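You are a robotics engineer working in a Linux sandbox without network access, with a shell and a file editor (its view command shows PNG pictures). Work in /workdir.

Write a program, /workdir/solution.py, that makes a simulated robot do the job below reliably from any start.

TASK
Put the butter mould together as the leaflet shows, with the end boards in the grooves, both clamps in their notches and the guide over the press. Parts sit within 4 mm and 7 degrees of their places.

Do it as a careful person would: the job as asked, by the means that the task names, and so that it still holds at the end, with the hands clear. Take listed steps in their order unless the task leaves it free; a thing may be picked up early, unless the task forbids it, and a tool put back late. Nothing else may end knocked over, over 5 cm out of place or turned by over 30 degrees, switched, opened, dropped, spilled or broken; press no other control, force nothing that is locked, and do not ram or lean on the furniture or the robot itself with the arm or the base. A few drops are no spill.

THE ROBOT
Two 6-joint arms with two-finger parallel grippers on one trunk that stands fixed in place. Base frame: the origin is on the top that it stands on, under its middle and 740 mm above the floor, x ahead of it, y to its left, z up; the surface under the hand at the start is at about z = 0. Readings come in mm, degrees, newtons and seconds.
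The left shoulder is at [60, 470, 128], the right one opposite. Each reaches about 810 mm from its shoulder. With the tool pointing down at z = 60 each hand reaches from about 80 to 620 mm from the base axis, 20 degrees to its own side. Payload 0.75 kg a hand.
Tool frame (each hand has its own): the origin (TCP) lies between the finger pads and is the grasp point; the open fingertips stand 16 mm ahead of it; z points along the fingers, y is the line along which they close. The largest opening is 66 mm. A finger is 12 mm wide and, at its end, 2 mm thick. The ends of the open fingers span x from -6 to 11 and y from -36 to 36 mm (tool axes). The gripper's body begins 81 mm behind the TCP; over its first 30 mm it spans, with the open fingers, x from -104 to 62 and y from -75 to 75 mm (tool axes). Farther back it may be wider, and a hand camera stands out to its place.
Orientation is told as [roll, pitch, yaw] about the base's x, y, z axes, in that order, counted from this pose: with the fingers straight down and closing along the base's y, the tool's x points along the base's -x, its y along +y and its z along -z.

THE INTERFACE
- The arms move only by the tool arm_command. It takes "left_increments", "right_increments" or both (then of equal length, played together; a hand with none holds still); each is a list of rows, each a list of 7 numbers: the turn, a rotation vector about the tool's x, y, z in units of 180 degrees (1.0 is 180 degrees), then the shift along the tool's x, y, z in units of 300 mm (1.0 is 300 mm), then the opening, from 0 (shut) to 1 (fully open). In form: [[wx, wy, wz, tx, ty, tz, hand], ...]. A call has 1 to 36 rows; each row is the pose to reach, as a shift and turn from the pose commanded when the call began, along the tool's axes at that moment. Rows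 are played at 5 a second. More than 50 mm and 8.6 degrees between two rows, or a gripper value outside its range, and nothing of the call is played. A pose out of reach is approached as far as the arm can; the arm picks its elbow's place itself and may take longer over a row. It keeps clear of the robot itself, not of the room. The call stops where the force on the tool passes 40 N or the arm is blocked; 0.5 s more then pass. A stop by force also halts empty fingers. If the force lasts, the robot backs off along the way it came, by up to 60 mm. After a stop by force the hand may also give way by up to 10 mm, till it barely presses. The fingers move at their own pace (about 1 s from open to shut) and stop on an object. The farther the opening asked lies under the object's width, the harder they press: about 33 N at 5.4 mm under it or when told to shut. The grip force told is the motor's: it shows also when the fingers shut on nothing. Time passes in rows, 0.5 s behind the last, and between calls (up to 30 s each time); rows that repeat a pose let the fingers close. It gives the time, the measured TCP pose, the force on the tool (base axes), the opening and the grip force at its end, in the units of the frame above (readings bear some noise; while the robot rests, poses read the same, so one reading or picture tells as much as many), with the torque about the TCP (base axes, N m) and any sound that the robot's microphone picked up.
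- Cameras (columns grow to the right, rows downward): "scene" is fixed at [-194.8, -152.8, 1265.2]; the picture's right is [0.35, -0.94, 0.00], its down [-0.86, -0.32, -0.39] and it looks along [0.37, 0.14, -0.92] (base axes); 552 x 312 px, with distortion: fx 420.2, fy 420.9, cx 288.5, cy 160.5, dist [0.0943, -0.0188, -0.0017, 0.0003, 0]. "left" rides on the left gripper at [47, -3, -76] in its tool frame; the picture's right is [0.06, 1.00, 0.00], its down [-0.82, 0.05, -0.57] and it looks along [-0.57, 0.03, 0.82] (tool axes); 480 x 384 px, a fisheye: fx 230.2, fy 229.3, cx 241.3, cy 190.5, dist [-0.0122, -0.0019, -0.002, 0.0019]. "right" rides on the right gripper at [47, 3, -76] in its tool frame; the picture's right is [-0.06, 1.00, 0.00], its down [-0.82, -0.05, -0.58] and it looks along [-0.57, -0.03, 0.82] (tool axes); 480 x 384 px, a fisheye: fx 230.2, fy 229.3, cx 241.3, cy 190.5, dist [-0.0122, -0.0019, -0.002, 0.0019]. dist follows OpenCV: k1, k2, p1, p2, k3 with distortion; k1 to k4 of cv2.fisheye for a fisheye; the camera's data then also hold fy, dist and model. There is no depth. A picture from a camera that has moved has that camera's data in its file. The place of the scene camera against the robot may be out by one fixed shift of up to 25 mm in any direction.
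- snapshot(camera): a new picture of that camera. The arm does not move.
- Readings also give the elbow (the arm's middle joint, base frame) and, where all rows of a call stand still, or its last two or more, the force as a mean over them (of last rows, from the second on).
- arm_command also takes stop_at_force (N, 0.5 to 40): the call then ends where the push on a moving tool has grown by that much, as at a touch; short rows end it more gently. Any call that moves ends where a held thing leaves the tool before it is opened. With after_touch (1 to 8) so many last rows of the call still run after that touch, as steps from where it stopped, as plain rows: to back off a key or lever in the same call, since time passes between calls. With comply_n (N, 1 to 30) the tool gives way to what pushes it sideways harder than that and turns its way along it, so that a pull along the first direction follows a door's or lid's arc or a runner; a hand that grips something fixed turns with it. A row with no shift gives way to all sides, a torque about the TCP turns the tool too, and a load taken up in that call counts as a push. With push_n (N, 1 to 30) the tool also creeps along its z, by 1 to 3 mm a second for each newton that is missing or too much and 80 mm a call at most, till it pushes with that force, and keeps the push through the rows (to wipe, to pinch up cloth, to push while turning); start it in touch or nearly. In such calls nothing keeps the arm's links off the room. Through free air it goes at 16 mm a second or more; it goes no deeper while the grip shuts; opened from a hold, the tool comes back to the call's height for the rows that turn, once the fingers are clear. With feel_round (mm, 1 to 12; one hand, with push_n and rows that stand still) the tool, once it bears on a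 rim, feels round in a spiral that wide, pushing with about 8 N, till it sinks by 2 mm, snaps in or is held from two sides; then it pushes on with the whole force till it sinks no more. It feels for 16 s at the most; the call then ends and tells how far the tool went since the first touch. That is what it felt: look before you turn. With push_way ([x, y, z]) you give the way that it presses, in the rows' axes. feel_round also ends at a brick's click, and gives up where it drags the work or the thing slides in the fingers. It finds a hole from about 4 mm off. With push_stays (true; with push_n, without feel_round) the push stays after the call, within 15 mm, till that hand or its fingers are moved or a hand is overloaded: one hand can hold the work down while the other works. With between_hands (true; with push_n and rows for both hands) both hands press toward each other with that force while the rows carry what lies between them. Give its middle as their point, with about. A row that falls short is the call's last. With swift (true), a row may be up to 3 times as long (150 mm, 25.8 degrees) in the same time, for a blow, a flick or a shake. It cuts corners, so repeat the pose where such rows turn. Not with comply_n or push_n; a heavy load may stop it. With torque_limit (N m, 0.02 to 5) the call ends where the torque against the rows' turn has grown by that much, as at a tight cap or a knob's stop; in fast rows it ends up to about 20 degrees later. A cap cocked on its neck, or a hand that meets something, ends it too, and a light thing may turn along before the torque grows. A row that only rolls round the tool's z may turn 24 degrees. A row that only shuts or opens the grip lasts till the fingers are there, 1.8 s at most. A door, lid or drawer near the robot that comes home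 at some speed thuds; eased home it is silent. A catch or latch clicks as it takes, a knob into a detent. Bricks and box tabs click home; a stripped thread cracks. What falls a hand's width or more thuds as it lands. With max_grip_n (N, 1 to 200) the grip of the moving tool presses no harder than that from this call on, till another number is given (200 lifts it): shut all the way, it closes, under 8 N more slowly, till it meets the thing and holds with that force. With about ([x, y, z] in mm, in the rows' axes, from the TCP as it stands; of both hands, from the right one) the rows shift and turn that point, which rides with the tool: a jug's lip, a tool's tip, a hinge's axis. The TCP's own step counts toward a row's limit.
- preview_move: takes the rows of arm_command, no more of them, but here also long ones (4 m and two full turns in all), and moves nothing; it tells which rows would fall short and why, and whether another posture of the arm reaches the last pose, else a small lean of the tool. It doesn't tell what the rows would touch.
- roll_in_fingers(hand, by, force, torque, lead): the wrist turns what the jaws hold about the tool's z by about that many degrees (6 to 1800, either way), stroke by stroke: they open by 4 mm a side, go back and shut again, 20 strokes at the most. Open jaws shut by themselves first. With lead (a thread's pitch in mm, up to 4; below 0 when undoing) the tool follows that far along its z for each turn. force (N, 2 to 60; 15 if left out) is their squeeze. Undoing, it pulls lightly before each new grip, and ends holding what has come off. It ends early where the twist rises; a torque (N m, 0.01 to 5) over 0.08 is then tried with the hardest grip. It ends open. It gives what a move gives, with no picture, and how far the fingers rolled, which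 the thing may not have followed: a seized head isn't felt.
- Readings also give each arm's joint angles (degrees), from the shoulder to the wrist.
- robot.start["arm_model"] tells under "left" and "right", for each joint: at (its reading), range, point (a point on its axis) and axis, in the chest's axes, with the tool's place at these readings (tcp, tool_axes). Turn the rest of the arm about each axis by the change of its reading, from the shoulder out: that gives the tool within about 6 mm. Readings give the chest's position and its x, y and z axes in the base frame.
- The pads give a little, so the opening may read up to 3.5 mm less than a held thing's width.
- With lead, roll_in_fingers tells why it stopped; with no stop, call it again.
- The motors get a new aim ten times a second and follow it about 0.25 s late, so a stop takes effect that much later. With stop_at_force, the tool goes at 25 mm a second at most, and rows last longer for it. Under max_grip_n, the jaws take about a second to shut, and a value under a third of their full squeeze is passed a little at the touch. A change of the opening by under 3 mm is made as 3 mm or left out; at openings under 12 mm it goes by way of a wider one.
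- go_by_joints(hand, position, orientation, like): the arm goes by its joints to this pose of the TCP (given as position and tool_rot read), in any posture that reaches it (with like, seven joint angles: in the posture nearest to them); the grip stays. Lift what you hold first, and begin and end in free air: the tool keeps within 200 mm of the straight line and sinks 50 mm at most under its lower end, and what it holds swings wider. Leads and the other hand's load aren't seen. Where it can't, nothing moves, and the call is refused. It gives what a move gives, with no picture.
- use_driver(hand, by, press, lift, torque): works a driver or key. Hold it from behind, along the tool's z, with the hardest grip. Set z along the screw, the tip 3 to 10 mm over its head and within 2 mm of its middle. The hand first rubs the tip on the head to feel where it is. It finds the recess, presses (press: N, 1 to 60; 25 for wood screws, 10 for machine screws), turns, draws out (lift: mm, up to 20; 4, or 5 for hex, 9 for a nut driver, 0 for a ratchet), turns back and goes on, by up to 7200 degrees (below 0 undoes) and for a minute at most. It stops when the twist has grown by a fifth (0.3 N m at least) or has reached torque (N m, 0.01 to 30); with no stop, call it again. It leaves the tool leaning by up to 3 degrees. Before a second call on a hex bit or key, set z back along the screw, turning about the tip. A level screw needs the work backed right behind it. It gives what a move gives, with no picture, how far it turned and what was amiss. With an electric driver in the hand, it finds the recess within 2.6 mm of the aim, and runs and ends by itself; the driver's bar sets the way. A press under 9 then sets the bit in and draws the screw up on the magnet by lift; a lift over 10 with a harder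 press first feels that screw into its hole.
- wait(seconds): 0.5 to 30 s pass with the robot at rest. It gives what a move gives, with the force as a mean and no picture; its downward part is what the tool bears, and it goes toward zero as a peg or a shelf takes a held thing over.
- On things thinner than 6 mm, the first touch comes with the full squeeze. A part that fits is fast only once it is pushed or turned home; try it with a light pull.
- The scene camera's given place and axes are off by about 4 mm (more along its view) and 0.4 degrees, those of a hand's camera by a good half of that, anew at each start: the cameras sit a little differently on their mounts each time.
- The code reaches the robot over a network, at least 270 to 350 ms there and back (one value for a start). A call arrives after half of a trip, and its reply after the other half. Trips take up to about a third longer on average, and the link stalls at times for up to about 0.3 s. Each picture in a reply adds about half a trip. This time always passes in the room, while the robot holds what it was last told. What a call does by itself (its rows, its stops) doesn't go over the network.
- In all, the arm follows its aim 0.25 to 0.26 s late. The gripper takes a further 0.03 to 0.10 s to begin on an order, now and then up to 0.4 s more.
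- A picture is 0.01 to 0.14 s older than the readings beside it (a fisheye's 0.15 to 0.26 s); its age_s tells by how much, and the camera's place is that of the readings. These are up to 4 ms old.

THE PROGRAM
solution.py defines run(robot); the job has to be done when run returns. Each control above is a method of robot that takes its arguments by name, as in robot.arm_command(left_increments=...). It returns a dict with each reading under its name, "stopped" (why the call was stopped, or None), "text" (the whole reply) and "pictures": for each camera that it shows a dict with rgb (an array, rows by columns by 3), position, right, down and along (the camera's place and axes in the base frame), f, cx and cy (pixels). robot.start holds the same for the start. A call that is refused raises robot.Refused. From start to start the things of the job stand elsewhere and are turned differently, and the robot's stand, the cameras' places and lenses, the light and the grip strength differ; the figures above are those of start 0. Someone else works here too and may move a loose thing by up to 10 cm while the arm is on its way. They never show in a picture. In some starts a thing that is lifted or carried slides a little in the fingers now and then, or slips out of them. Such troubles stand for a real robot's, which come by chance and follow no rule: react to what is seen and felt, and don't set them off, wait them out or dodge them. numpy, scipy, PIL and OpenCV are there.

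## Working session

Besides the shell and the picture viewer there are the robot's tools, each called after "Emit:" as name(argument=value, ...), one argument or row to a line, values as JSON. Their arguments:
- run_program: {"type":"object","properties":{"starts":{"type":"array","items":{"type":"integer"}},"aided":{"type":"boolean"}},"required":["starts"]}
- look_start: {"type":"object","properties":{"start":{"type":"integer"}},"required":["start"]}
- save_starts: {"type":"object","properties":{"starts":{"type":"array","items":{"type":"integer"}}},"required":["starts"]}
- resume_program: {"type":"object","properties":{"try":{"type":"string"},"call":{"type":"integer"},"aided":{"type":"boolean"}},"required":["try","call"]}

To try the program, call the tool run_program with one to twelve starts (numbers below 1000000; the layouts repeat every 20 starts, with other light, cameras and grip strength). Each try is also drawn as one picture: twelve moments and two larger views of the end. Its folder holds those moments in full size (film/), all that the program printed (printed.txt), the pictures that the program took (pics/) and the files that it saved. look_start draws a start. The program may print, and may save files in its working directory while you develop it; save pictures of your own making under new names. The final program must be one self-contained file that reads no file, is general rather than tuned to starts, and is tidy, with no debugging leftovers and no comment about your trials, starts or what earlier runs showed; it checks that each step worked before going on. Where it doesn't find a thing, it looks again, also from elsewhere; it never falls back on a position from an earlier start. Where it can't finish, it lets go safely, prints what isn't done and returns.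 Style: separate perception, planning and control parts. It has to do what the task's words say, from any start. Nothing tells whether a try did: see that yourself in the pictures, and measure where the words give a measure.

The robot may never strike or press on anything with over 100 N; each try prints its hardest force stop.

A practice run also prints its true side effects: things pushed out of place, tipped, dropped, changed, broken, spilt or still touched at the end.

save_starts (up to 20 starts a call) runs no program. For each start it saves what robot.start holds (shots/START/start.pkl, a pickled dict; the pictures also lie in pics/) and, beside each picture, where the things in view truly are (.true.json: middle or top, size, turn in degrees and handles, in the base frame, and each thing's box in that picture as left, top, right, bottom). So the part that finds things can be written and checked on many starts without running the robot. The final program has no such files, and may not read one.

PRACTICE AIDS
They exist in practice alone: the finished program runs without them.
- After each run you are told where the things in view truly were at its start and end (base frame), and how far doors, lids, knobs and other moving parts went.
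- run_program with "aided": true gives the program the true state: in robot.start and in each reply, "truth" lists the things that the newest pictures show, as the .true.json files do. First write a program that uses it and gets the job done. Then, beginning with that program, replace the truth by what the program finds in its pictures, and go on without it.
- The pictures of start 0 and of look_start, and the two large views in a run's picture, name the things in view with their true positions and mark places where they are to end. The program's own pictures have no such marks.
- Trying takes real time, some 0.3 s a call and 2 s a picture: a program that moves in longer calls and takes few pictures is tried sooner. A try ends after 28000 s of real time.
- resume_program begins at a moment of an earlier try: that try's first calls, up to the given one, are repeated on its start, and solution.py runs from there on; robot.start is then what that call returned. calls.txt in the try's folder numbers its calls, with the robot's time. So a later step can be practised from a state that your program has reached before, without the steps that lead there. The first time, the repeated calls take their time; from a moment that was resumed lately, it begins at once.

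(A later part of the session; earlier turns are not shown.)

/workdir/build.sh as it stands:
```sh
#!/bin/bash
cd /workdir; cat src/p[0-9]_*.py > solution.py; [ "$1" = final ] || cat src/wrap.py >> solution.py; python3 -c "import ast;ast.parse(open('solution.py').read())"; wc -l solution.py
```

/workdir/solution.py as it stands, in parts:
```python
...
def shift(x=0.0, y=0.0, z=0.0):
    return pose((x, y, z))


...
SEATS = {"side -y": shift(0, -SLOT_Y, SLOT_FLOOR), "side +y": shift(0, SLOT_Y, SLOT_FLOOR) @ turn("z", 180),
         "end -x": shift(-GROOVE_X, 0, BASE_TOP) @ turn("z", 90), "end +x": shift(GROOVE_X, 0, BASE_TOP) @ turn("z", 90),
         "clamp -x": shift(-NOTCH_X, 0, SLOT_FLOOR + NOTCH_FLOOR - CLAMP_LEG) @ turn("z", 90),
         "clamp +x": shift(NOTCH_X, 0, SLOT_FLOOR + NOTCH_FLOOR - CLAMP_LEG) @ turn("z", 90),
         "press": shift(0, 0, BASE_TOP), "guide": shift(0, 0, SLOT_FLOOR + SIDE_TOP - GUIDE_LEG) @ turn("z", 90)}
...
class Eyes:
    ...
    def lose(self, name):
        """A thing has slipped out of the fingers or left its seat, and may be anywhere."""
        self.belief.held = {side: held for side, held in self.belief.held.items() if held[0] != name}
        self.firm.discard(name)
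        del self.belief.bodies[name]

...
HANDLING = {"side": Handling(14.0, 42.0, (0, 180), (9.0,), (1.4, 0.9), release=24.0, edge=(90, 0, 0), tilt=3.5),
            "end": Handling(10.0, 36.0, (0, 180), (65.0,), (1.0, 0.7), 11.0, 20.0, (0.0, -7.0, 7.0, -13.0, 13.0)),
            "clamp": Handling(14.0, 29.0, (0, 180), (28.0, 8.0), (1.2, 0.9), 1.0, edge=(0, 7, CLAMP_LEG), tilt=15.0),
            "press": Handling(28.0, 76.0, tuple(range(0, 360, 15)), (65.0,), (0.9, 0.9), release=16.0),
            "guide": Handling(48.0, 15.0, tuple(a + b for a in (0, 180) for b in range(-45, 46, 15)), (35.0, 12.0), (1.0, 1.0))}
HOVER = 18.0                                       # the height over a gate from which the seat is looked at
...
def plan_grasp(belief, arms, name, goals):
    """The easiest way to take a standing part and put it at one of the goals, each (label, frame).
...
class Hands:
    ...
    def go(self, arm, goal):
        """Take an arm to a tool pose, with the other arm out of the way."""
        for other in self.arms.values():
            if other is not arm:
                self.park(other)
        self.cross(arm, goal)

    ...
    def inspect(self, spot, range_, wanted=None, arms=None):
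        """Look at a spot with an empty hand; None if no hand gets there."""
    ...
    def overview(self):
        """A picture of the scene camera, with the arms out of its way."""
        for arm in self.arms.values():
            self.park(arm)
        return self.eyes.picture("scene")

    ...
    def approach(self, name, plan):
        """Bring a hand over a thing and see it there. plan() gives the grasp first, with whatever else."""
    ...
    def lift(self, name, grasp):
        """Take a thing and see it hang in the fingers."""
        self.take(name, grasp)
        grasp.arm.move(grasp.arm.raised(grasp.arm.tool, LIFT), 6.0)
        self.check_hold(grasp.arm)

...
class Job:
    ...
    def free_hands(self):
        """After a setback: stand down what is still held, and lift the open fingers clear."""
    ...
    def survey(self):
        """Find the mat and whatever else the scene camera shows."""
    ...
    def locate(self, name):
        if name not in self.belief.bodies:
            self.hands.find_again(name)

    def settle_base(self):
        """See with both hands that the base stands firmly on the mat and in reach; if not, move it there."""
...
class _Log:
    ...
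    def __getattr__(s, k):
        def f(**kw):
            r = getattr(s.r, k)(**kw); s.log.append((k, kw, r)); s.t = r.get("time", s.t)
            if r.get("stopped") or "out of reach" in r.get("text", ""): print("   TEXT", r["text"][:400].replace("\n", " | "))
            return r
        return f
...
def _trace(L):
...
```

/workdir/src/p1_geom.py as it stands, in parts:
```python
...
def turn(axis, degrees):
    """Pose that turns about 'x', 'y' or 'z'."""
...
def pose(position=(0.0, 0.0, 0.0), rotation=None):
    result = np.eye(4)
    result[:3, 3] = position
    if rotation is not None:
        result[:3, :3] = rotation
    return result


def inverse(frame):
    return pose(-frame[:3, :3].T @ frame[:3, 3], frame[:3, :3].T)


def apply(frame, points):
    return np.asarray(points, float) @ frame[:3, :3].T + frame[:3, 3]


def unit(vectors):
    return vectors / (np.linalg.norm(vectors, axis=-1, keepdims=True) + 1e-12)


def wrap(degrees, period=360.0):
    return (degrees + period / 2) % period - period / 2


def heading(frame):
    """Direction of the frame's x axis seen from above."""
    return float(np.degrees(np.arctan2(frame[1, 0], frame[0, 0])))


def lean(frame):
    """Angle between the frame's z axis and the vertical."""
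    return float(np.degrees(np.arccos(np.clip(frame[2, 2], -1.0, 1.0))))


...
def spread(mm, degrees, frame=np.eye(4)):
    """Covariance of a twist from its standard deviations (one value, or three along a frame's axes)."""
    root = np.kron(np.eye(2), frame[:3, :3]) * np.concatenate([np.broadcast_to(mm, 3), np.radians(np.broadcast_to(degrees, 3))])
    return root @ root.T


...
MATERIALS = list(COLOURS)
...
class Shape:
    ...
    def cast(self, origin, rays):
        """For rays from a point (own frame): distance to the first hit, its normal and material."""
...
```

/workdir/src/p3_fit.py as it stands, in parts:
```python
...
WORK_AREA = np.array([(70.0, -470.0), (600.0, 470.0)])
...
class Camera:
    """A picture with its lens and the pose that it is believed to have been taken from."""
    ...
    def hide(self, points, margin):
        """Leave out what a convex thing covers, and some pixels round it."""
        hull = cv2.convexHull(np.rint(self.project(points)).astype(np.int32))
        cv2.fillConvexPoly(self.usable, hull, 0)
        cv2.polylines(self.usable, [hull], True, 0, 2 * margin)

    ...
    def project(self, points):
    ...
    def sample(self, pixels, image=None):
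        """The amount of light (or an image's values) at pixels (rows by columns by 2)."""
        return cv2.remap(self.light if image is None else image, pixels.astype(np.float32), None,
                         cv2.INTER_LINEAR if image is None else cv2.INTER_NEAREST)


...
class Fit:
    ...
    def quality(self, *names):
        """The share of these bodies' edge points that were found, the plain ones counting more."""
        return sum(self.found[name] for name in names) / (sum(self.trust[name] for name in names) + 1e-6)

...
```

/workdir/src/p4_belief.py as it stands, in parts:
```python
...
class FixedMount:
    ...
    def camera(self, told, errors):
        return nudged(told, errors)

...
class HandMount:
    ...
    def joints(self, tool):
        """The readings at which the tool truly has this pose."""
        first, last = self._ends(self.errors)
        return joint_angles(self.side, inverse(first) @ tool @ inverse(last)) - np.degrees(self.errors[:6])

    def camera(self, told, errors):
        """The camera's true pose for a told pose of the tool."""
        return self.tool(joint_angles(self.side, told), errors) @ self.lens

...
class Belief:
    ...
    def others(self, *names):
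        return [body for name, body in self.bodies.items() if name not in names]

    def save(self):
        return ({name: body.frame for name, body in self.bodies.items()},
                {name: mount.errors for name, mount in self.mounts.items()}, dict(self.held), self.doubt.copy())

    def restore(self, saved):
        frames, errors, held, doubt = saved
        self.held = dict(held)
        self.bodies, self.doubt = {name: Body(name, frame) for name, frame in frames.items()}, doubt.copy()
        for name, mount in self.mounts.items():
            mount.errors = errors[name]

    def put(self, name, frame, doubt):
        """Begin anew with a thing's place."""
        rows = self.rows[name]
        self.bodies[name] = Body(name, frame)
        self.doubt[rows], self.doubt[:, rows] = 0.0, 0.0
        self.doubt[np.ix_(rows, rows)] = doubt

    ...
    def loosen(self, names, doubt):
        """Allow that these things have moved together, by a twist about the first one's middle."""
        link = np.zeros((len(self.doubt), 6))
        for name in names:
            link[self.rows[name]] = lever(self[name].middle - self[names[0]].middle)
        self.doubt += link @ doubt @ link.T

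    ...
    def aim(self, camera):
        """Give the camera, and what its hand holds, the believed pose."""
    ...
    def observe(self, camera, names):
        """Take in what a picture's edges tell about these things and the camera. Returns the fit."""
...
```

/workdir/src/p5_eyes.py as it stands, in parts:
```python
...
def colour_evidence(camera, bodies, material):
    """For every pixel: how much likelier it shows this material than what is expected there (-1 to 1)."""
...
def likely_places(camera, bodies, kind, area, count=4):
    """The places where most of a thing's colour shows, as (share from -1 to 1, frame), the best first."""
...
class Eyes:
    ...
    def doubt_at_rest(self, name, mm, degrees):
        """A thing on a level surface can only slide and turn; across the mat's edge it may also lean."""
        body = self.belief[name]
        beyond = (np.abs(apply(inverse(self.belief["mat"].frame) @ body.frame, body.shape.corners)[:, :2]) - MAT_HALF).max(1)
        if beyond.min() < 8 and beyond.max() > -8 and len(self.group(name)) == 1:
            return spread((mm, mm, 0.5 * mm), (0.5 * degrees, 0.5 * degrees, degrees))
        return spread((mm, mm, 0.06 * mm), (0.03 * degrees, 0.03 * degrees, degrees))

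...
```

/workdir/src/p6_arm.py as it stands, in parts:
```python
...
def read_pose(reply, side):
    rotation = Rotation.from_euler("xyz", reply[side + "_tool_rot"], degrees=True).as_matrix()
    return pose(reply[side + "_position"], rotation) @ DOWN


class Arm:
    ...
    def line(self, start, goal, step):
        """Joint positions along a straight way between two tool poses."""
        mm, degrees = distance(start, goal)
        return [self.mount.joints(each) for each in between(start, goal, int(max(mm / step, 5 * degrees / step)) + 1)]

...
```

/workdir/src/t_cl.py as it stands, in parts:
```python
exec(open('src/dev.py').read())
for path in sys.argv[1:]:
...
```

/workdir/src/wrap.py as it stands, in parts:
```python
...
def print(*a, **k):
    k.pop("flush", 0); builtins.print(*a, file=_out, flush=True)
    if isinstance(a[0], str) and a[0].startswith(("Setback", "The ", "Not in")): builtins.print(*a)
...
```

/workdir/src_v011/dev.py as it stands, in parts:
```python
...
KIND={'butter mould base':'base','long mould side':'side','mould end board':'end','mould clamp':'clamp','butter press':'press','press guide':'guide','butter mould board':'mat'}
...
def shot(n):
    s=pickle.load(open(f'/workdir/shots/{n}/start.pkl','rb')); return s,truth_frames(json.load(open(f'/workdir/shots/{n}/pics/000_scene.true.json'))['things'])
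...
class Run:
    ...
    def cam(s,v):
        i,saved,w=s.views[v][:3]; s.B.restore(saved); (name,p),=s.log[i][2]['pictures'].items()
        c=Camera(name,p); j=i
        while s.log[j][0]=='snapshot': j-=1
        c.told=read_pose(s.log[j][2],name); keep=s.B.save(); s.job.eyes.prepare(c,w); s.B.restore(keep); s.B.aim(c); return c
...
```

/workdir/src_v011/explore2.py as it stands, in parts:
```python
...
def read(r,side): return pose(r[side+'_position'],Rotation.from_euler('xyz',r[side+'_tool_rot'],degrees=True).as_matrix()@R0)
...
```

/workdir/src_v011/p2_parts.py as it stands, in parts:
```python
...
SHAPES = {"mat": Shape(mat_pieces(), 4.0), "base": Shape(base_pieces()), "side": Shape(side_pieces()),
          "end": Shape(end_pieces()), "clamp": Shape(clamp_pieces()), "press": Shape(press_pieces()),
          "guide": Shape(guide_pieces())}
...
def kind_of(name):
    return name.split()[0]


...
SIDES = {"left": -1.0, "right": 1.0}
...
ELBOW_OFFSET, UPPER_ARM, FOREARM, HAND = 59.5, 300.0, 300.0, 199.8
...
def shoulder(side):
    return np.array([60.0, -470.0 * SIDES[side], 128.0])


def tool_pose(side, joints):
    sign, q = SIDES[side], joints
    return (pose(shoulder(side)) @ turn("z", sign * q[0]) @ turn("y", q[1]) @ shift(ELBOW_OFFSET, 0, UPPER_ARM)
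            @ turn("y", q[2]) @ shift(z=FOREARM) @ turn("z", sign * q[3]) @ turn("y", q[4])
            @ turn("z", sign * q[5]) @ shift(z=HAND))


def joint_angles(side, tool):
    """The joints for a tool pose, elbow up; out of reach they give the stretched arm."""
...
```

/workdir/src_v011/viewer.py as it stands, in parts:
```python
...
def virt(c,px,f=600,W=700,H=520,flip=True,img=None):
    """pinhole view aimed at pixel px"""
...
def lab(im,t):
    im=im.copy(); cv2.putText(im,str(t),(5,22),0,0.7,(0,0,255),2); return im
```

```bash
cd /workdir && export OMP_NUM_THREADS=1; cp -r src src_v014; cat > src/t_cand.py <<'E'
exec(open('src/dev.py').read())
def arm_links(side, joints):
    tool, top = tool_pose(side, joints), shoulder(side)
    elbow = apply(pose(top) @ turn("z", SIDES[side] * joints[0]) @ turn("y", joints[1]), (ELBOW_OFFSET, 0, UPPER_ARM))
    wrist, palm = apply(tool, [(0, 0, -HAND), (0, 0, -40)])
    ball = unit(np.array(list(itertools.product((-1.0, 0.0, 1.0), repeat=3))))
    return [np.vstack([a + r * ball, b + r * ball]) for a, b, r in ((top * (1, 1, 0), top, 85), (top, elbow, 50), (elbow, wrist, 45), (wrist, palm, 70))]
def cover(camera, body, others, evidence):
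    px = camera.project(apply(body.frame, body.shape.corners)); step = 2 if camera.fisheye else 1
    low = np.clip(px.min(0) - 6 * step, 0, np.array(evidence.shape[::-1]) - 1).astype(int); high = np.clip(px.max(0) + 6 * step, 0, np.array(evidence.shape[::-1]) - 1).astype(int)
    grid = np.stack(np.meshgrid(np.arange(low[0], high[0] + 1, step), np.arange(low[1], high[1] + 1, step)), -1)
    rays, eye = camera.rays(grid.reshape(-1, 2)), camera.frame[:3, 3]
    own = (cast([body], eye, rays)[0] < cast(others, eye, rays)[0] - 0.5).reshape(grid.shape[:2]).astype(np.uint8)
    ok = camera.sample(grid, camera.usable) > 0; ev = camera.sample(grid, evidence)
    ring = (cv2.dilate(own, np.ones((9, 9), np.uint8)) > cv2.dilate(own, np.ones((5, 5), np.uint8))) & ok
    ins = (own > 0) & ok
    return (ev[ins].mean() if ins.any() else 0, np.maximum(ev[ring], 0).mean() if ring.any() else 0, ins.sum() / max(own.sum(), 1))
rng=np.random.default_rng(0)
for path in sys.argv[2:]:
    R=Run(path); B=R.B; _,T=shot(int(path.split('start')[1])%20)
    jobs=[]
    for i,(k,kw,r) in enumerate(R.log):
        if k=='snapshot' and kw['camera']=='scene': jobs.append(('s',i))
    jobs=jobs[:3]
    far=[v for v in range(len(R.views)) if R.views[v][2]>60 and read_pose([r for k,_,r in R.log[:R.views[v][0]] if k!='snapshot'][-1],R.log[R.views[v][0]][1]['camera'])[2,3]>150]
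    jobs+=[('h',v) for v in far[:2]+far[-2:-1]]
    for typ,i in jobs:
        if typ=='s':
            v=next((v for v in range(len(R.views)) if R.views[v][0]>i),None)
            if v is None: continue
            B.restore(R.views[v][1]); c=Camera('scene',R.log[i][2]['pictures']['scene']); B.aim(c)
            r=[r for k,_,r in R.log[:i] if k!='snapshot'][-1]
            for s in SIDES:
                for pts in arm_links(s,joint_angles(s,read_pose(r,s))): c.hide(pts,2)
            seated=R.views[v][3][2] if len(R.views[v])>3 else {}
        else: c=R.cam(i); v=i; seated=R.views[v][3][2]
        if B.held: continue
        M=B['mat'].frame@inverse(T['mat']); full=B.save()
        for name in ('clamp 2','press','guide'):
            kind=kind_of(name); B.restore(full)
            if name in seated.values(): continue
            for n in ([name] if kind!='clamp' else [n for n in('clamp 1','clamp 2') if n not in seated.values()]): B.bodies.pop(n,None)
            saved=B.save(); B.aim(c); ev=colour_evidence(c,B.others(),MATERIALS[SHAPES[kind].material[0]])
            for share,frame in likely_places(c,B.others(),kind,WORK_AREA,5):
                if share<0.12: break
                B.put(name,frame,spread(0.2,0.1)); B.loosen([name],R.E.doubt_at_rest(name,5.,5.)); fit=B.observe(c,[name]); b=B[name]
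                ts=[M@T[j] for j in T if kind_of(j)==kind]; t=min(ts,key=lambda f:np.linalg.norm(apply(f,b.shape.middle)-b.middle))
                d=np.linalg.norm(apply(t,b.shape.middle)-b.middle); a=abs(wrap(heading(t)-heading(b.frame),180)); L=abs(lean(t)-lean(b.frame))>45
                label='T' if d<12 and a<12 and not L else 'N' if d<45 else 'F'
                print(path,typ,i,kind,label,'share %.2f q %.2f n %d in %.2f ring %.2f vis %.2f'%(share,fit.quality(name),fit.shown[name],*cover(c,b,B.others(name),ev)),'d %.0f a %.0f'%(d,a),apply(inverse(B['mat'].frame),b.middle).round(0),'L' if lean(b.frame)>45 else '',flush=True)
                B.restore(saved); B.aim(c)
E
(timeout 550 python3 src/t_cand.py x 014_start70 014_start71 014_start72 014_start73 012_start60 012_start62 012_start65 013_start69 > /tmp/c1.txt 2>&1 &
timeout 550 python3 src/t_cand.py x 014_start74 014_start76 014_start77 014_start78 012_start66 012_start67 012_start68 011_start41 > /tmp/c2.txt 2>&1; wait); wc -l /tmp/c?.txt; tail -3 /tmp/c1.txt
```

```text
  416 /tmp/c1.txt
  408 /tmp/c2.txt
  824 total
013_start69 h 1 guide N share 0.40 q 0.32 n 285 in 0.37 ring 0.14 vis 1.00 d 40 a 29 [121.  44.  24.] 
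013_start69 h 1 guide N share 0.31 q 0.20 n 258 in 0.25 ring 0.18 vis 1.00 d 26 a 40 [114.  61.  25.] 
013_start69 h 1 guide T share 0.31 q 0.90 n 302 in 0.66 ring 0.01 vis 1.00 d 3 a 1 [90. 66. 24.] 
```

```bash
cd /workdir && cat > src/t_cand2.py <<'E'
import sys,re,numpy as np,cv2
rows=[l.split() for f in sys.argv[1:] for l in open(f) if ' share ' in l]
sys.path.insert(0,'src'); from viewer import grid,lab
ims=[]
for typ in 'sh':
    for kind in('clamp','press','guide'):
        im=np.full((400,440,3),255,np.uint8)
        for q in (0.2,0.4,0.6,0.8): cv2.line(im,(int(q*400)+10,0),(int(q*400)+10,400),(220,)*3); cv2.line(im,(0,int(330-q*300)),(440,int(330-q*300)),(220,)*3)
        cv2.line(im,(0,330),(440,330),(120,)*3)
        for r in rows:
            if r[1]==typ and r[3]==kind:
                q,n,i,ring=float(r[8]),int(r[10]),float(r[12]),float(r[14])
                cv2.circle(im,(int(q*400)+10,int(330-(i-ring)*300)),4 if n>=25 else 2,{'T':(0,160,0),'N':(255,100,0),'F':(0,0,255)}[r[4]],1)
        ims.append(lab(im,typ+' '+kind))
cv2.imwrite('view/a.png',grid(ims,3))
E
python3 src/t_cand2.py /tmp/c?.txt
```

```text
(no output)
```

View /workdir/view/a.png

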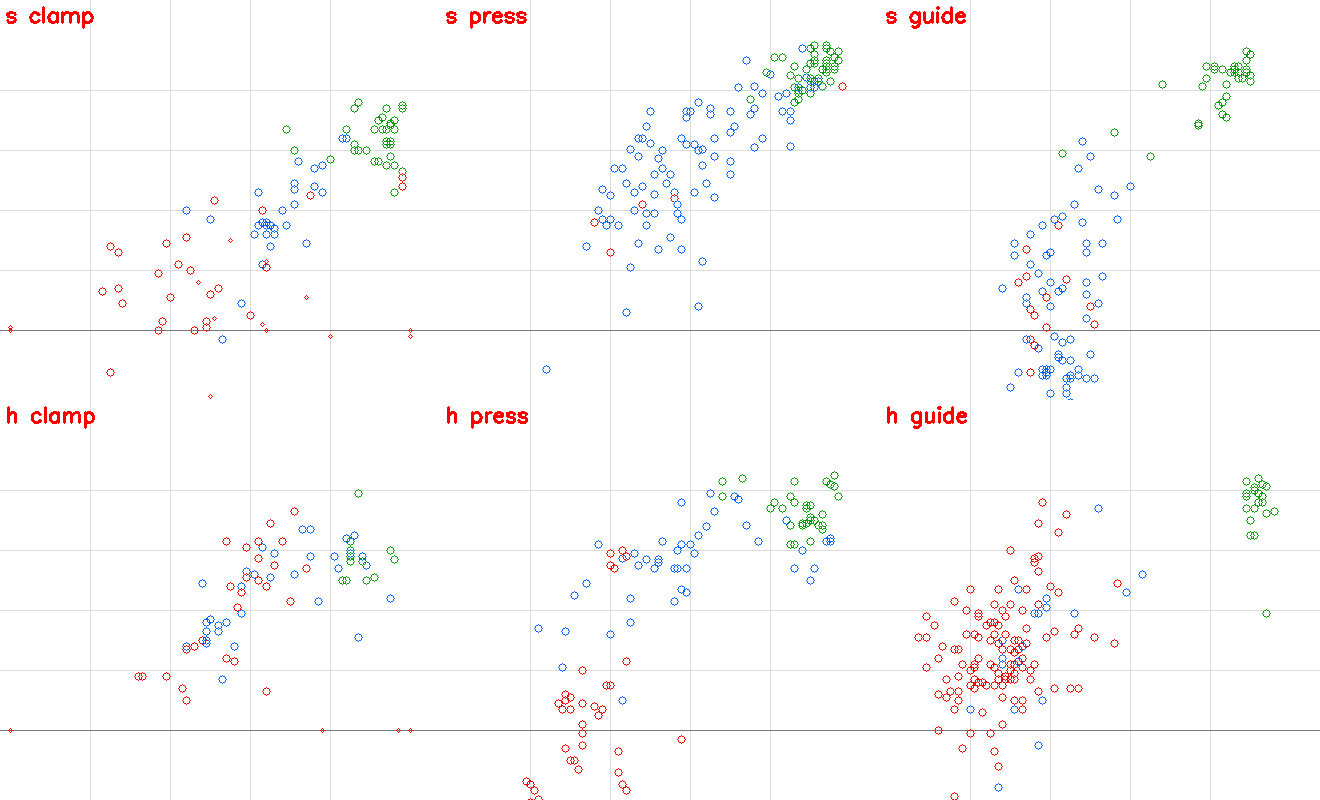

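```bash
cd /workdir && cat /tmp/c?.txt | awk '$6=="share" && $5!="T" && $4=="clamp" && $9>0.62 && ($13-$15)>0.4' | cut -c1-150; echo; cat /tmp/c?.txt | awk '$6=="share" && $5=="F" && $4!="clamp" && $9>0.55' | cut -c1-150; echo;  cat /tmp/c?.txt | awk '$6=="share" && $5=="T" && ($9<0.72 || ($13-$15)<0.45)' | cut -c1-150
```

```text
014_start72 s 3 clamp N share 0.34 q 0.71 n 163 in 0.48 ring 0.01 vis 1.00 d 15 a 3 [  13. -256.   30.] 
014_start73 h 1 clamp F share 0.66 q 0.71 n 177 in 0.74 ring 0.01 vis 1.00 d 49 a 6 [ 128. -304.    4.] L
014_start73 h 1 clamp N share 0.58 q 0.63 n 279 in 0.61 ring 0.00 vis 1.00 d 34 a 0 [  -8. -401.    7.] L
014_start73 h 1 clamp F share 0.54 q 0.68 n 178 in 0.66 ring 0.03 vis 1.00 d 51 a 8 [ 120. -310.    5.] L
012_start60 h 1 clamp N share 0.24 q 0.95 n 172 in 0.44 ring 0.00 vis 1.00 d 13 a 1 [  44. -313.   19.] 
012_start62 h 1 clamp N share 0.62 q 0.75 n 276 in 0.70 ring 0.03 vis 1.00 d 29 a 1 [  25. -329.    7.] L
012_start65 h 0 clamp N share 0.42 q 0.73 n 171 in 0.67 ring 0.00 vis 0.68 d 13 a 1 [  74. -225.   21.] L
012_start65 h 1 clamp N share 0.46 q 0.81 n 221 in 0.59 ring 0.01 vis 0.82 d 18 a 1 [  76. -234.   22.] L
012_start65 h 1 clamp F share 0.44 q 0.64 n 166 in 0.49 ring 0.01 vis 0.96 d 60 a 6 [  93. -272.   11.] L
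012_start65 h 1 clamp N share 0.44 q 0.89 n 216 in 0.55 ring 0.00 vis 1.00 d 13 a 1 [ -15. -309.   18.] 
012_start65 h 1 clamp N share 0.43 q 0.71 n 218 in 0.53 ring 0.01 vis 0.89 d 37 a 4 [  85. -253.   23.] L
013_start69 h 0 clamp N share 0.26 q 0.77 n 223 in 0.45 ring 0.02 vis 1.00 d 24 a 3 [ 113. -120.   21.] 
014_start74 s 155 clamp F share 0.52 q 0.98 n 35 in 0.74 ring 0.23 vis 1.00 d 224 a 19 [-85. -66.  30.] 
014_start74 s 156 clamp F share 0.53 q 0.98 n 33 in 0.74 ring 0.26 vis 1.00 d 225 a 19 [-85. -65.  30.] 
014_start74 h 1 clamp F share 0.65 q 0.65 n 259 in 0.72 ring 0.03 vis 1.00 d 46 a 10 [  39. -301.    9.] L
014_start76 s 3 clamp N share 0.58 q 0.84 n 238 in 0.64 ring 0.00 vis 1.00 d 7 a 4 [-102. -305.   20.] 
014_start76 s 3 clamp N share 0.31 q 0.76 n 235 in 0.57 ring 0.03 vis 1.00 d 14 a 3 [-110. -302.   19.] 
014_start76 s 153 clamp N share 0.58 q 0.83 n 238 in 0.64 ring 0.00 vis 1.00 d 7 a 4 [-102. -305.   21.] 
014_start76 s 160 clamp N share 0.60 q 0.84 n 239 in 0.64 ring 0.00 vis 1.00 d 7 a 4 [-102. -305.   20.] 
014_start76 s 160 clamp N share 0.28 q 0.78 n 235 in 0.58 ring 0.03 vis 1.00 d 13 a 3 [-110. -302.   19.] 
014_start76 h 1 clamp N share 0.33 q 0.82 n 210 in 0.54 ring 0.00 vis 1.00 d 19 a 0 [  19. -299.   16.] 
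014_start77 s 3 clamp N share 0.24 q 0.71 n 195 in 0.49 ring 0.00 vis 1.00 d 8 a 4 [-134. -203.   18.] L
014_start78 s 3 clamp N share 0.35 q 0.72 n 204 in 0.56 ring 0.00 vis 1.00 d 8 a 6 [  99. -252.   16.] L
014_start78 h 1 clamp N share 0.55 q 0.66 n 221 in 0.59 ring 0.00 vis 1.00 d 37 a 3 [ 121. -274.    9.] L
014_start78 h 1 clamp N share 0.51 q 0.65 n 281 in 0.51 ring 0.00 vis 1.00 d 14 a 1 [ 108. -254.   19.] L
014_start78 h 1 clamp F share 0.48 q 0.70 n 126 in 0.51 ring 0.08 vis 1.00 d 51 a 10 [ 128. -283.    2.] L
012_start66 h 1 clamp N share 0.58 q 0.86 n 223 in 0.65 ring 0.00 vis 1.00 d 36 a 9 [  68. -287.    8.] L
012_start66 h 1 clamp F share 0.52 q 0.66 n 231 in 0.56 ring 0.01 vis 1.00 d 49 a 7 [  74. -303.   11.] L
012_start66 h 1 clamp F share 0.46 q 0.74 n 156 in 0.60 ring 0.06 vis 0.80 d 71 a 12 [ 115. -293.    7.] L
012_start67 s 3 clamp N share 0.24 q 0.78 n 141 in 0.46 ring 0.00 vis 1.00 d 15 a 0 [ 142. -191.   15.] L
012_start67 h 1 clamp N share 0.41 q 0.85 n 219 in 0.59 ring 0.00 vis 1.00 d 15 a 2 [  18. -313.   18.] 
012_start68 s 3 clamp F share 0.26 q 0.75 n 137 in 0.49 ring 0.04 vis 1.00 d 45 a 2 [-106. -283.   19.] 
012_start68 s 3 clamp N share 0.22 q 0.76 n 184 in 0.48 ring 0.00 vis 1.00 d 18 a 2 [-131. -322.    7.] L
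012_start68 h 1 clamp N share 0.46 q 0.88 n 213 in 0.58 ring 0.00 vis 1.00 d 15 a 2 [  43. -321.   17.] 
011_start41 s 3 clamp N share 0.27 q 0.71 n 193 in 0.42 ring 0.00 vis 1.00 d 13 a 4 [  93. -258.   30.] 
011_start41 h 1 clamp N share 0.41 q 0.75 n 245 in 0.58 ring 0.00 vis 1.00 d 29 a 1 [   1. -327.    7.] L
011_start41 h 1 clamp N share 0.39 q 0.84 n 212 in 0.64 ring 0.00 vis 1.00 d 19 a 1 [ 100. -260.   16.] 

014_start70 h 0 press F share 0.27 q 0.58 n 36 in 0.28 ring 0.31 vis 0.05 d 65 a 71 [156. 227.  48.] 
014_start73 h 0 guide F share 0.53 q 0.56 n 240 in 0.43 ring 0.14 vis 0.99 d 234 a 87 [ 329. -133.   14.] 
014_start73 h 1 guide F share 0.62 q 0.57 n 255 in 0.64 ring 0.15 vis 1.00 d 348 a 40 [ 310. -305.   14.] 
012_start66 s 321 press F share 0.69 q 0.98 n 238 in 0.81 ring 0.00 vis 1.00 d 276 a 79 [72. 72. 62.] 
012_start66 s 321 press F share 0.54 q 0.56 n 217 in 0.58 ring 0.14 vis 1.00 d 279 a 55 [71. 69. 62.] 

014_start70 h 1 press T share 0.60 q 0.68 n 237 in 0.78 ring 0.00 vis 0.93 d 8 a 7 [116. 187.  61.] 
014_start71 s 3 clamp T share 0.57 q 0.69 n 251 in 0.67 ring 0.00 vis 1.00 d 3 a 0 [ 117. -137.   30.] 
014_start71 s 3 clamp T share 0.36 q 0.71 n 252 in 0.60 ring 0.00 vis 1.00 d 3 a 4 [ 122. -138.   30.] 
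014_start71 s 3 guide T share 0.24 q 0.56 n 290 in 0.67 ring 0.01 vis 1.00 d 10 a 0 [45.  1. 25.] 
012_start60 h 1 guide T share 0.65 q 0.94 n 304 in 0.54 ring 0.15 vis 1.00 d 5 a 1 [116.  83.  23.] 
012_start65 h 1 press T share 0.17 q 0.68 n 57 in 0.83 ring 0.00 vis 0.24 d 5 a 2 [111. 190.  61.] 
014_start74 s 155 guide T share 0.40 q 0.65 n 284 in 0.58 ring 0.00 vis 1.00 d 11 a 1 [54. 10. 25.] 
014_start76 s 160 guide T share 0.36 q 0.68 n 237 in 0.82 ring 0.00 vis 1.00 d 8 a 0 [74. 50. 25.] 
012_start66 s 321 guide T share 0.27 q 0.43 n 253 in 0.61 ring 0.02 vis 1.00 d 11 a 1 [ 67. -66.  25.] 
```

```bash
cd /workdir && cat > src/x_drop.py <<'E'

# ---- development: let parts fall on their way to the mould, and look at how they lie
class _Dropper(_Log):
    drop = None
    def arm_command(s, **kw):
        (key, rows), = kw.items()
        if s.drop and len(rows) > 9 and rows[0][6] == 0:
            share, width = s.drop; s.drop = None; k = int(2 + share * (len(rows) - 7))
            rows = [r[:6] + [min((width + 22) / 66, 1.0) if k <= i < k + 5 else 0.0] for i, r in enumerate(rows)]
            print("== DROP at row", k, "of", len(rows))
        return _Log.__getattr__(s, "arm_command")(**{key: rows})
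def run(robot):
    L = _Dropper(robot); L.views = []; _trace(L)
    rng = np.random.default_rng(int(abs(robot.start["left_position"][0]) * 10))
    try:
        job = Job(L); H, B = job.hands, job.belief
        job.survey(); job.settle_base()
        for name, seat in (("guide", "guide"), ("press", "press"), ("clamp 1", "clamp -x"), ("end 1", "end -x"), ("end 2", "end +x"), ("side 1", "side -y"), ("side 2", "side +y")):
            try:
                job.locate(name)
                grasp, _, half = H.approach(name, lambda: plan_grasp(B, H.arms.values(), name, [(seat, B["base"].frame @ SEATS[seat])]))
                H.lift(name, grasp); L.drop = (rng.random() * 0.6, grasp.width)
                H.go(grasp.arm, B["base"].frame @ SEATS[seat] @ shift(z=HANDLING[kind_of(name)].gates[0] + HOVER + 20) @ half @ grasp.hold)
                L.drop = None
            except Trouble as t: print("Setback:", t)
            job.free_hands()
            if name in B.bodies: job.eyes.lose(name)
        H.overview()
        for y in (-200, 0, 200):
            for x in (-70, 70): H.inspect(apply(B["mat"].frame, (x, y, 0)), 250.0)
        H.overview()
    except Exception:
        traceback.print_exc(file=sys.stdout)
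    finally:
        pickle.dump((L.log, L.views), open("log.pkl", "wb"))
E
./build.sh && cat src/x_drop.py >> solution.py
```

```text
2217 solution.py
```

Emit:
run_program(
  starts=[21,22,25,27],
  aided=true,
)

```text
start 21: the program ran to its end; ended at 393 s after 149 calls; force stops 0; side effects: none; picture: runs/015_start21/film.png
truly, at the start (base frame, mm): butter mould base middle [249.0, 5.0, 23.0], turned -86.0 degrees; long mould side middle [249.0, 170.0, 48.0], turned -176.0 degrees; mould end board middle [225.0, -167.0, 44.0], turned -86.0 degrees; mould clamp middle [330.0, -293.0, 19.0], turned -86.0 degrees; long mould side middle [244.0, 245.0, 48.0], turned 4.0 degrees; mould end board middle [229.0, -232.0, 44.0], turned -86.0 degrees; mould clamp middle [423.0, -231.0, 25.0], turned 12.0 degrees; butter press middle [285.0, 337.0, 55.0], turned 76.0 degrees; press guide middle [410.0, -43.0, 25.0], turned -105.0 degrees; butter mould board middle [314.0, 9.0, 12.0], turned -86.0 degrees; butter mould leaflet middle [631.0, -93.0, 133.0], turned -91.0 degrees
truly, at the end (base frame, mm): butter mould base middle [250.0, -12.0, 23.0], turned -76.0 degrees; long mould side middle [281.0, 73.0, 72.0], turned 142.0 degrees; mould end board middle [226.0, -167.0, 44.0], turned -86.0 degrees; mould clamp middle [330.0, -293.0, 19.0], turned -86.0 degrees; long mould side middle [238.0, 215.0, 36.0], turned 4.0 degrees; mould end board middle [230.0, -237.0, 43.0], turned -86.0 degrees; mould clamp middle [397.0, -199.0, 30.0], turned -7.0 degrees; butter press middle [349.0, 203.0, 67.0], turned 8.0 degrees; press guide middle [406.0, -59.0, 29.0], turned -104.0 degrees

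start 22: the program ran to its end; ended at 362 s after 144 calls; force stops 0; side effects: none; picture: runs/015_start22/film.png
truly, at the start (base frame, mm): butter mould base middle [218.0, 3.0, 23.0], turned 35.0 degrees; long mould side middle [268.0, 161.0, 48.0], turned 174.0 degrees; mould end board middle [189.0, -167.0, 44.0], turned -96.0 degrees; mould clamp middle [289.0, -314.0, 19.0], turned 112.0 degrees; long mould side middle [275.0, 236.0, 48.0], turned -6.0 degrees; mould end board middle [183.0, -232.0, 44.0], turned -96.0 degrees; mould clamp middle [387.0, -306.0, 25.0], turned -13.0 degrees; butter press middle [416.0, 147.0, 61.0], turned 91.0 degrees; press guide middle [409.0, -15.0, 25.0], turned 167.0 degrees; butter mould board middle [306.0, -8.0, 12.0], turned -96.0 degrees; butter mould leaflet middle [648.0, -110.0, 133.0], turned -85.0 degrees
truly, at the end (base frame, mm): butter mould base middle [241.0, -10.0, 23.0], turned 34.0 degrees; long mould side middle [256.0, 162.0, 48.0], turned 174.0 degrees; mould end board middle [131.0, -146.0, 17.0], turned 172.0 degrees; mould clamp middle [295.0, -333.0, 7.0], turned -86.0 degrees; long mould side middle [273.0, 237.0, 48.0], turned -6.0 degrees; mould end board middle [200.0, -187.0, 30.0], turned -47.0 degrees; mould clamp middle [387.0, -306.0, 25.0], turned -13.0 degrees; butter press middle [383.0, 106.0, 61.0], turned 77.0 degrees; press guide middle [412.0, -19.0, 25.0], turned 168.0 degrees

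start 25: the program ran to its end; ended at 371 s after 141 calls; force stops 0; side effects: none; picture: runs/015_start25/film.png
truly, at the start (base frame, mm): butter mould base middle [198.0, -66.0, 22.0], turned 164.0 degrees; long mould side middle [262.0, 135.0, 48.0], turned -178.0 degrees; mould end board middle [230.0, -201.0, 44.0], turned -88.0 degrees; mould clamp middle [317.0, -327.0, 25.0], turned 175.0 degrees; long mould side middle [260.0, 210.0, 48.0], turned 2.0 degrees; mould end board middle [232.0, -266.0, 44.0], turned -88.0 degrees; mould clamp middle [397.0, -247.0, 30.0], turned 141.0 degrees; butter press middle [427.0, 161.0, 61.0], turned -84.0 degrees; press guide middle [417.0, 24.0, 25.0], turned -162.0 degrees; butter mould board middle [323.0, -28.0, 12.0], turned -88.0 degrees; butter mould leaflet middle [665.0, -30.0, 133.0], turned -103.0 degrees
truly, at the end (base frame, mm): butter mould base middle [248.0, -25.0, 22.0], turned -176.0 degrees; long mould side middle [259.0, 96.0, 48.0], turned -178.0 degrees; mould end board middle [242.0, -157.0, 44.0], turned -66.0 degrees; mould clamp middle [317.0, -327.0, 25.0], turned 175.0 degrees; long mould side middle [279.0, 103.0, 122.0], turned 2.0 degrees; mould end board middle [230.0, -266.0, 44.0], turned -89.0 degrees; mould clamp middle [381.0, -187.0, 18.0], turned -28.0 degrees; butter press middle [340.0, 14.0, 48.0], turned -34.0 degrees; press guide middle [457.0, 42.0, 35.0], turned 118.0 degrees

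start 27: the program ran to its end; ended at 547 s after 192 calls; force stops 0; side effects: none; picture: runs/015_start27/film.png
truly, at the start (base frame, mm): butter mould base middle [198.0, 8.0, 23.0], turned -121.0 degrees; long mould side middle [290.0, 160.0, 48.0], turned 180.0 degrees; mould end board middle [245.0, -175.0, 44.0], turned -90.0 degrees; mould clamp middle [358.0, -307.0, 25.0], turned -27.0 degrees; long mould side middle [290.0, 235.0, 48.0], turned 0.0 degrees; mould end board middle [245.0, -240.0, 44.0], turned -90.0 degrees; mould clamp middle [487.0, -194.0, 30.0], turned 168.0 degrees; butter press middle [347.0, 320.0, 50.0], turned -3.0 degrees; press guide middle [431.0, -50.0, 25.0], turned 156.0 degrees; butter mould board middle [345.0, -5.0, 12.0], turned -90.0 degrees; butter mould leaflet middle [640.0, -1.0, 133.0], turned -91.0 degrees
truly, at the end (base frame, mm): butter mould base middle [244.0, -32.0, 23.0], turned -91.0 degrees; long mould side middle [288.0, 126.0, 26.0], turned -180.0 degrees; mould end board middle [224.0, -157.0, 36.0], turned -91.0 degrees; mould clamp middle [359.0, -307.0, 25.0], turned -27.0 degrees; long mould side middle [290.0, 235.0, 48.0], turned 0.0 degrees; mould end board middle [244.0, -240.0, 44.0], turned -91.0 degrees; mould clamp middle [366.0, -116.0, 18.0], turned -44.0 degrees; butter press middle [467.0, 343.0, 24.0], turned -35.0 degrees; press guide middle [394.0, -37.0, 25.0], turned 140.0 degrees
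Setback: the side 2 can't be found
```

```bash
cd /workdir && cat > src/t_last.py <<'E'
exec(open('src/dev.py').read())
ims=[]
for path in sys.argv[1:]:
    log,_=pickle.load(open(f'runs/{path}/log.pkl','rb'))
    r=[r for k,kw,r in log if k=='snapshot' and kw['camera']=='scene'][-1]; p=r['pictures']['scene']
    R=Run(path); c=Camera('scene',p); x,y=c.project(np.array([300.,0,0])).astype(int)
    im=np.pad(p['rgb'][...,::-1],((150,150),(150,150),(0,0)))[y+150-110:y+150+110,x+150-130:x+150+130]
    ims.append(lab(cv2.resize(im,None,fx=2.7,fy=2.7,interpolation=cv2.INTER_CUBIC),path))
    t=r.get('truth',[]); t=t['things'] if isinstance(t,dict) else t
    print(path,' '.join('%s:z%d/t%d'%(KIND[a['name']],a['centre'][2],a['tilt']) for a in t if a['name'] in KIND))
cv2.imwrite('view/a.png',grid(ims,2))
E
python3 src/t_last.py 015_start21 015_start22 015_start25 015_start27; grep -h DROP runs/015_*/trace.txt | wc -l
```

```text
015_start21 base:z23/t0 side:z72/t0 end:z44/t0 clamp:z19/t0 side:z36/t90 end:z43/t12 clamp:z30/t0 press:z67/t7 guide:z29/t43
015_start22 base:z23/t0 side:z48/t0 end:z17/t90 clamp:z7/t90 side:z48/t0 end:z30/t78 clamp:z25/t5 press:z61/t0 guide:z25/t0
015_start25 base:z22/t1 side:z48/t0 end:z44/t0 clamp:z25/t5 side:z122/t0 end:z44/t0 clamp:z18/t90 press:z48/t87 guide:z35/t90
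015_start27 base:z23/t0 side:z26/t103 end:z36/t76 clamp:z25/t5 side:z48/t0 end:z44/t0 clamp:z18/t90 press:z24/t104 guide:z25/t0
27
```

View /workdir/view/a.png

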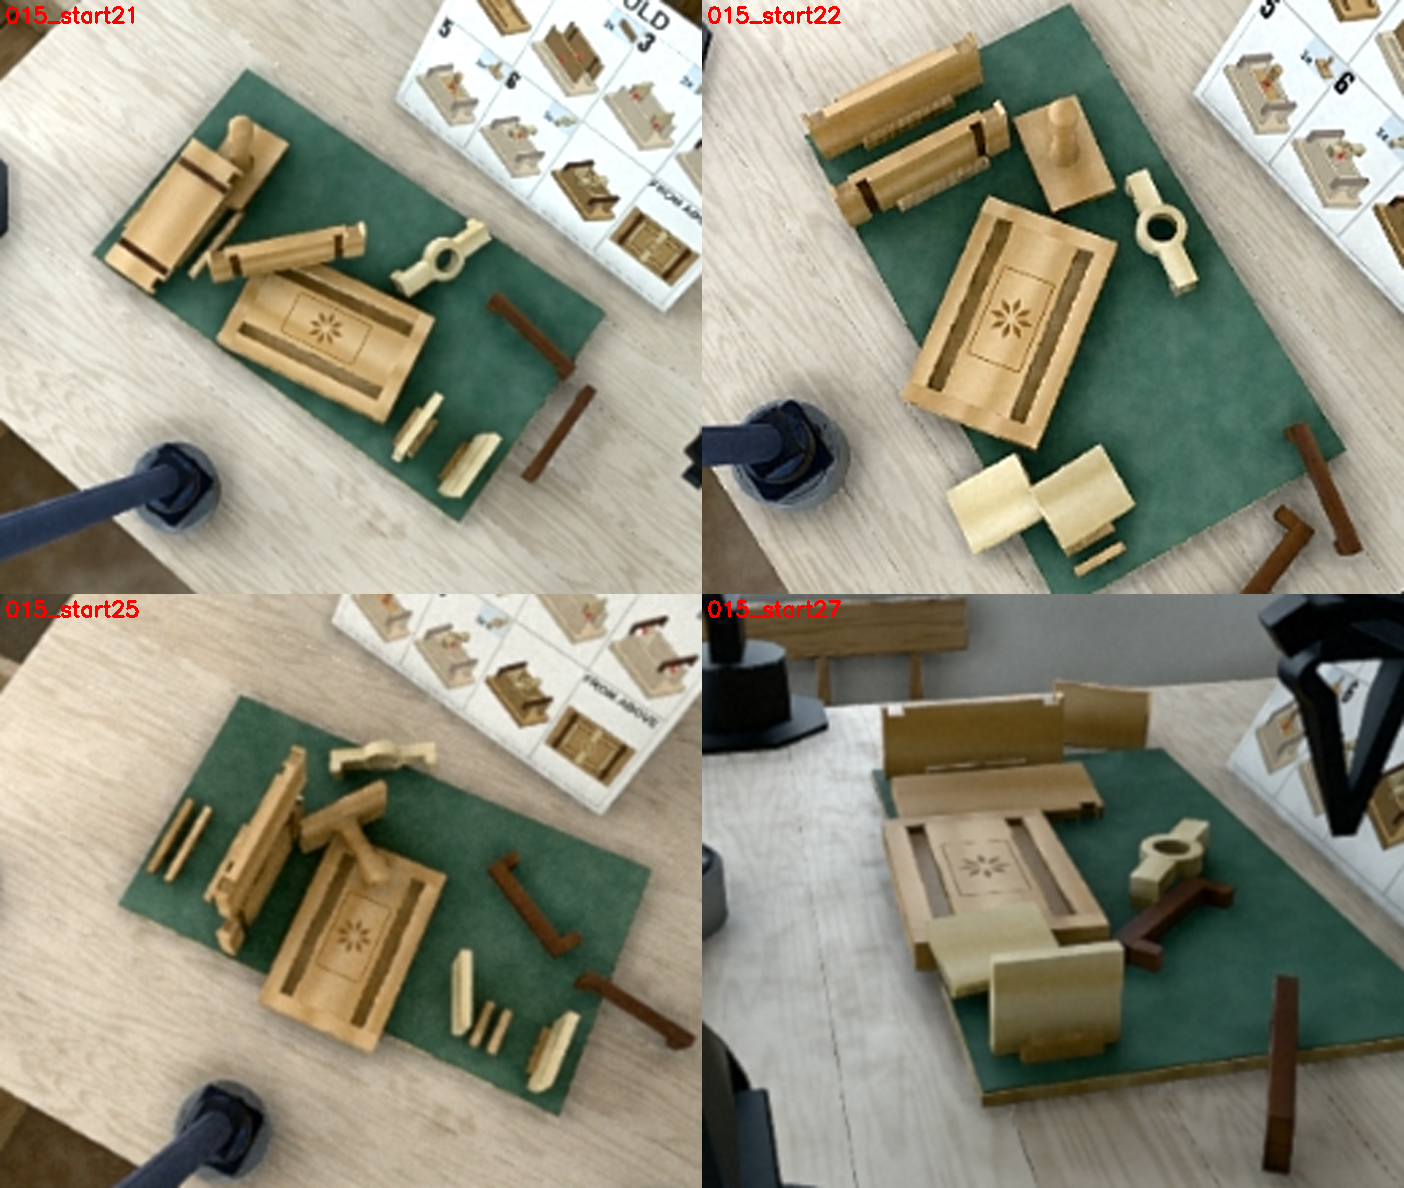

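```bash
cd /workdir && export OMP_NUM_THREADS=1; cat > src/t_zoom.py <<'E'
exec(open('src/dev.py').read())
from viewer import virt
ims=[]
for path,P in (('015_start22',(131,-146,17)),('015_start22',(200,-187,30)),('015_start27',(224,-157,36)),('015_start25',(457,42,35))):
    R=Run(path); n=len(R.views); c=[(np.linalg.norm(R.cam(v).frame[:3,3]-P),v) for v in range(n-6,n)]
    cand=[]
    for d,v in sorted(c):
        cam=R.cam(v); px=cam.project(np.array(P,float))
        if cam.sample(px[None,None],cam.usable)[0,0]>0: cand.append((d,v,px))
    for d,v,px in cand[:1]:
        (name,p),=R.log[R.views[v][0]][2]['pictures'].items()
        ims.append(lab(virt(p,px,f=d*4,W=600,H=500),f'{path} v{v} d{d:.0f}'))
cv2.imwrite('view/a.png',grid(ims,2))
E
python3 src/t_zoom.py; python3 - <<'E'
import json
for t in json.load(open('/workdir/shots/0/pics/000_scene.true.json'))['things']: print({k:v for k,v in t.items() if k!='box'})
E
```

```text
{'name': 'butter mould base', 'centre': [219.0, -3.0, 22.0], 'size': [216.0, 136.0, 24.0], 'yaw': -10.0, 'tilt': 1, 'foot_top_z': [8.0, 36.0]}
{'name': 'long mould side', 'centre': [264.0, 174.0, 48.0], 'size': [180.0, 14.0, 74.0], 'yaw': -180.0, 'tilt': 0, 'foot_top_z': [11.0, 85.0]}
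{'name': 'mould end board', 'centre': [221.0, -162.0, 44.0], 'size': [10.0, 78.0, 65.0], 'yaw': -90.0, 'tilt': 0, 'foot_top_z': [11.0, 76.0]}
{'name': 'mould clamp', 'centre': [263.0, -311.0, 19.0], 'size': [14.0, 126.0, 38.0], 'yaw': -115.0, 'tilt': 0, 'foot_top_z': [0.0, 38.0]}
{'name': 'long mould side', 'centre': [263.0, 249.0, 48.0], 'size': [180.0, 14.0, 74.0], 'yaw': 0.0, 'tilt': 0, 'foot_top_z': [11.0, 85.0]}
{'name': 'mould end board', 'centre': [221.0, -227.0, 44.0], 'size': [10.0, 78.0, 65.0], 'yaw': -90.0, 'tilt': 0, 'foot_top_z': [11.0, 76.0]}
{'name': 'mould clamp', 'centre': [362.0, -294.0, 25.0], 'size': [14.0, 126.0, 38.0], 'yaw': 21.0, 'tilt': 5, 'foot_top_z': [0.0, 50.0]}
{'name': 'butter press', 'centre': [400.0, 242.0, 61.0], 'size': [108.0, 68.0, 100.0], 'yaw': -89.0, 'tilt': 0, 'foot_top_z': [11.0, 111.0]}
{'name': 'press guide', 'centre': [433.0, 92.0, 25.0], 'size': [48.0, 124.0, 28.0], 'yaw': 180.0, 'tilt': 0, 'foot_top_z': [11.0, 39.0]}
{'name': 'butter mould board', 'centre': [320.0, 9.0, 12.0], 'size': [540.0, 310.0, 23.0], 'yaw': -90.0, 'tilt': 0, 'foot_top_z': [0.0, 23.0]}
{'name': 'butter mould leaflet', 'centre': [650.0, -80.0, 133.0], 'size': [420.0, 193.0, 265.0], 'yaw': -94.0, 'tilt': 0, 'foot_top_z': [0.0, 265.0]}
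```

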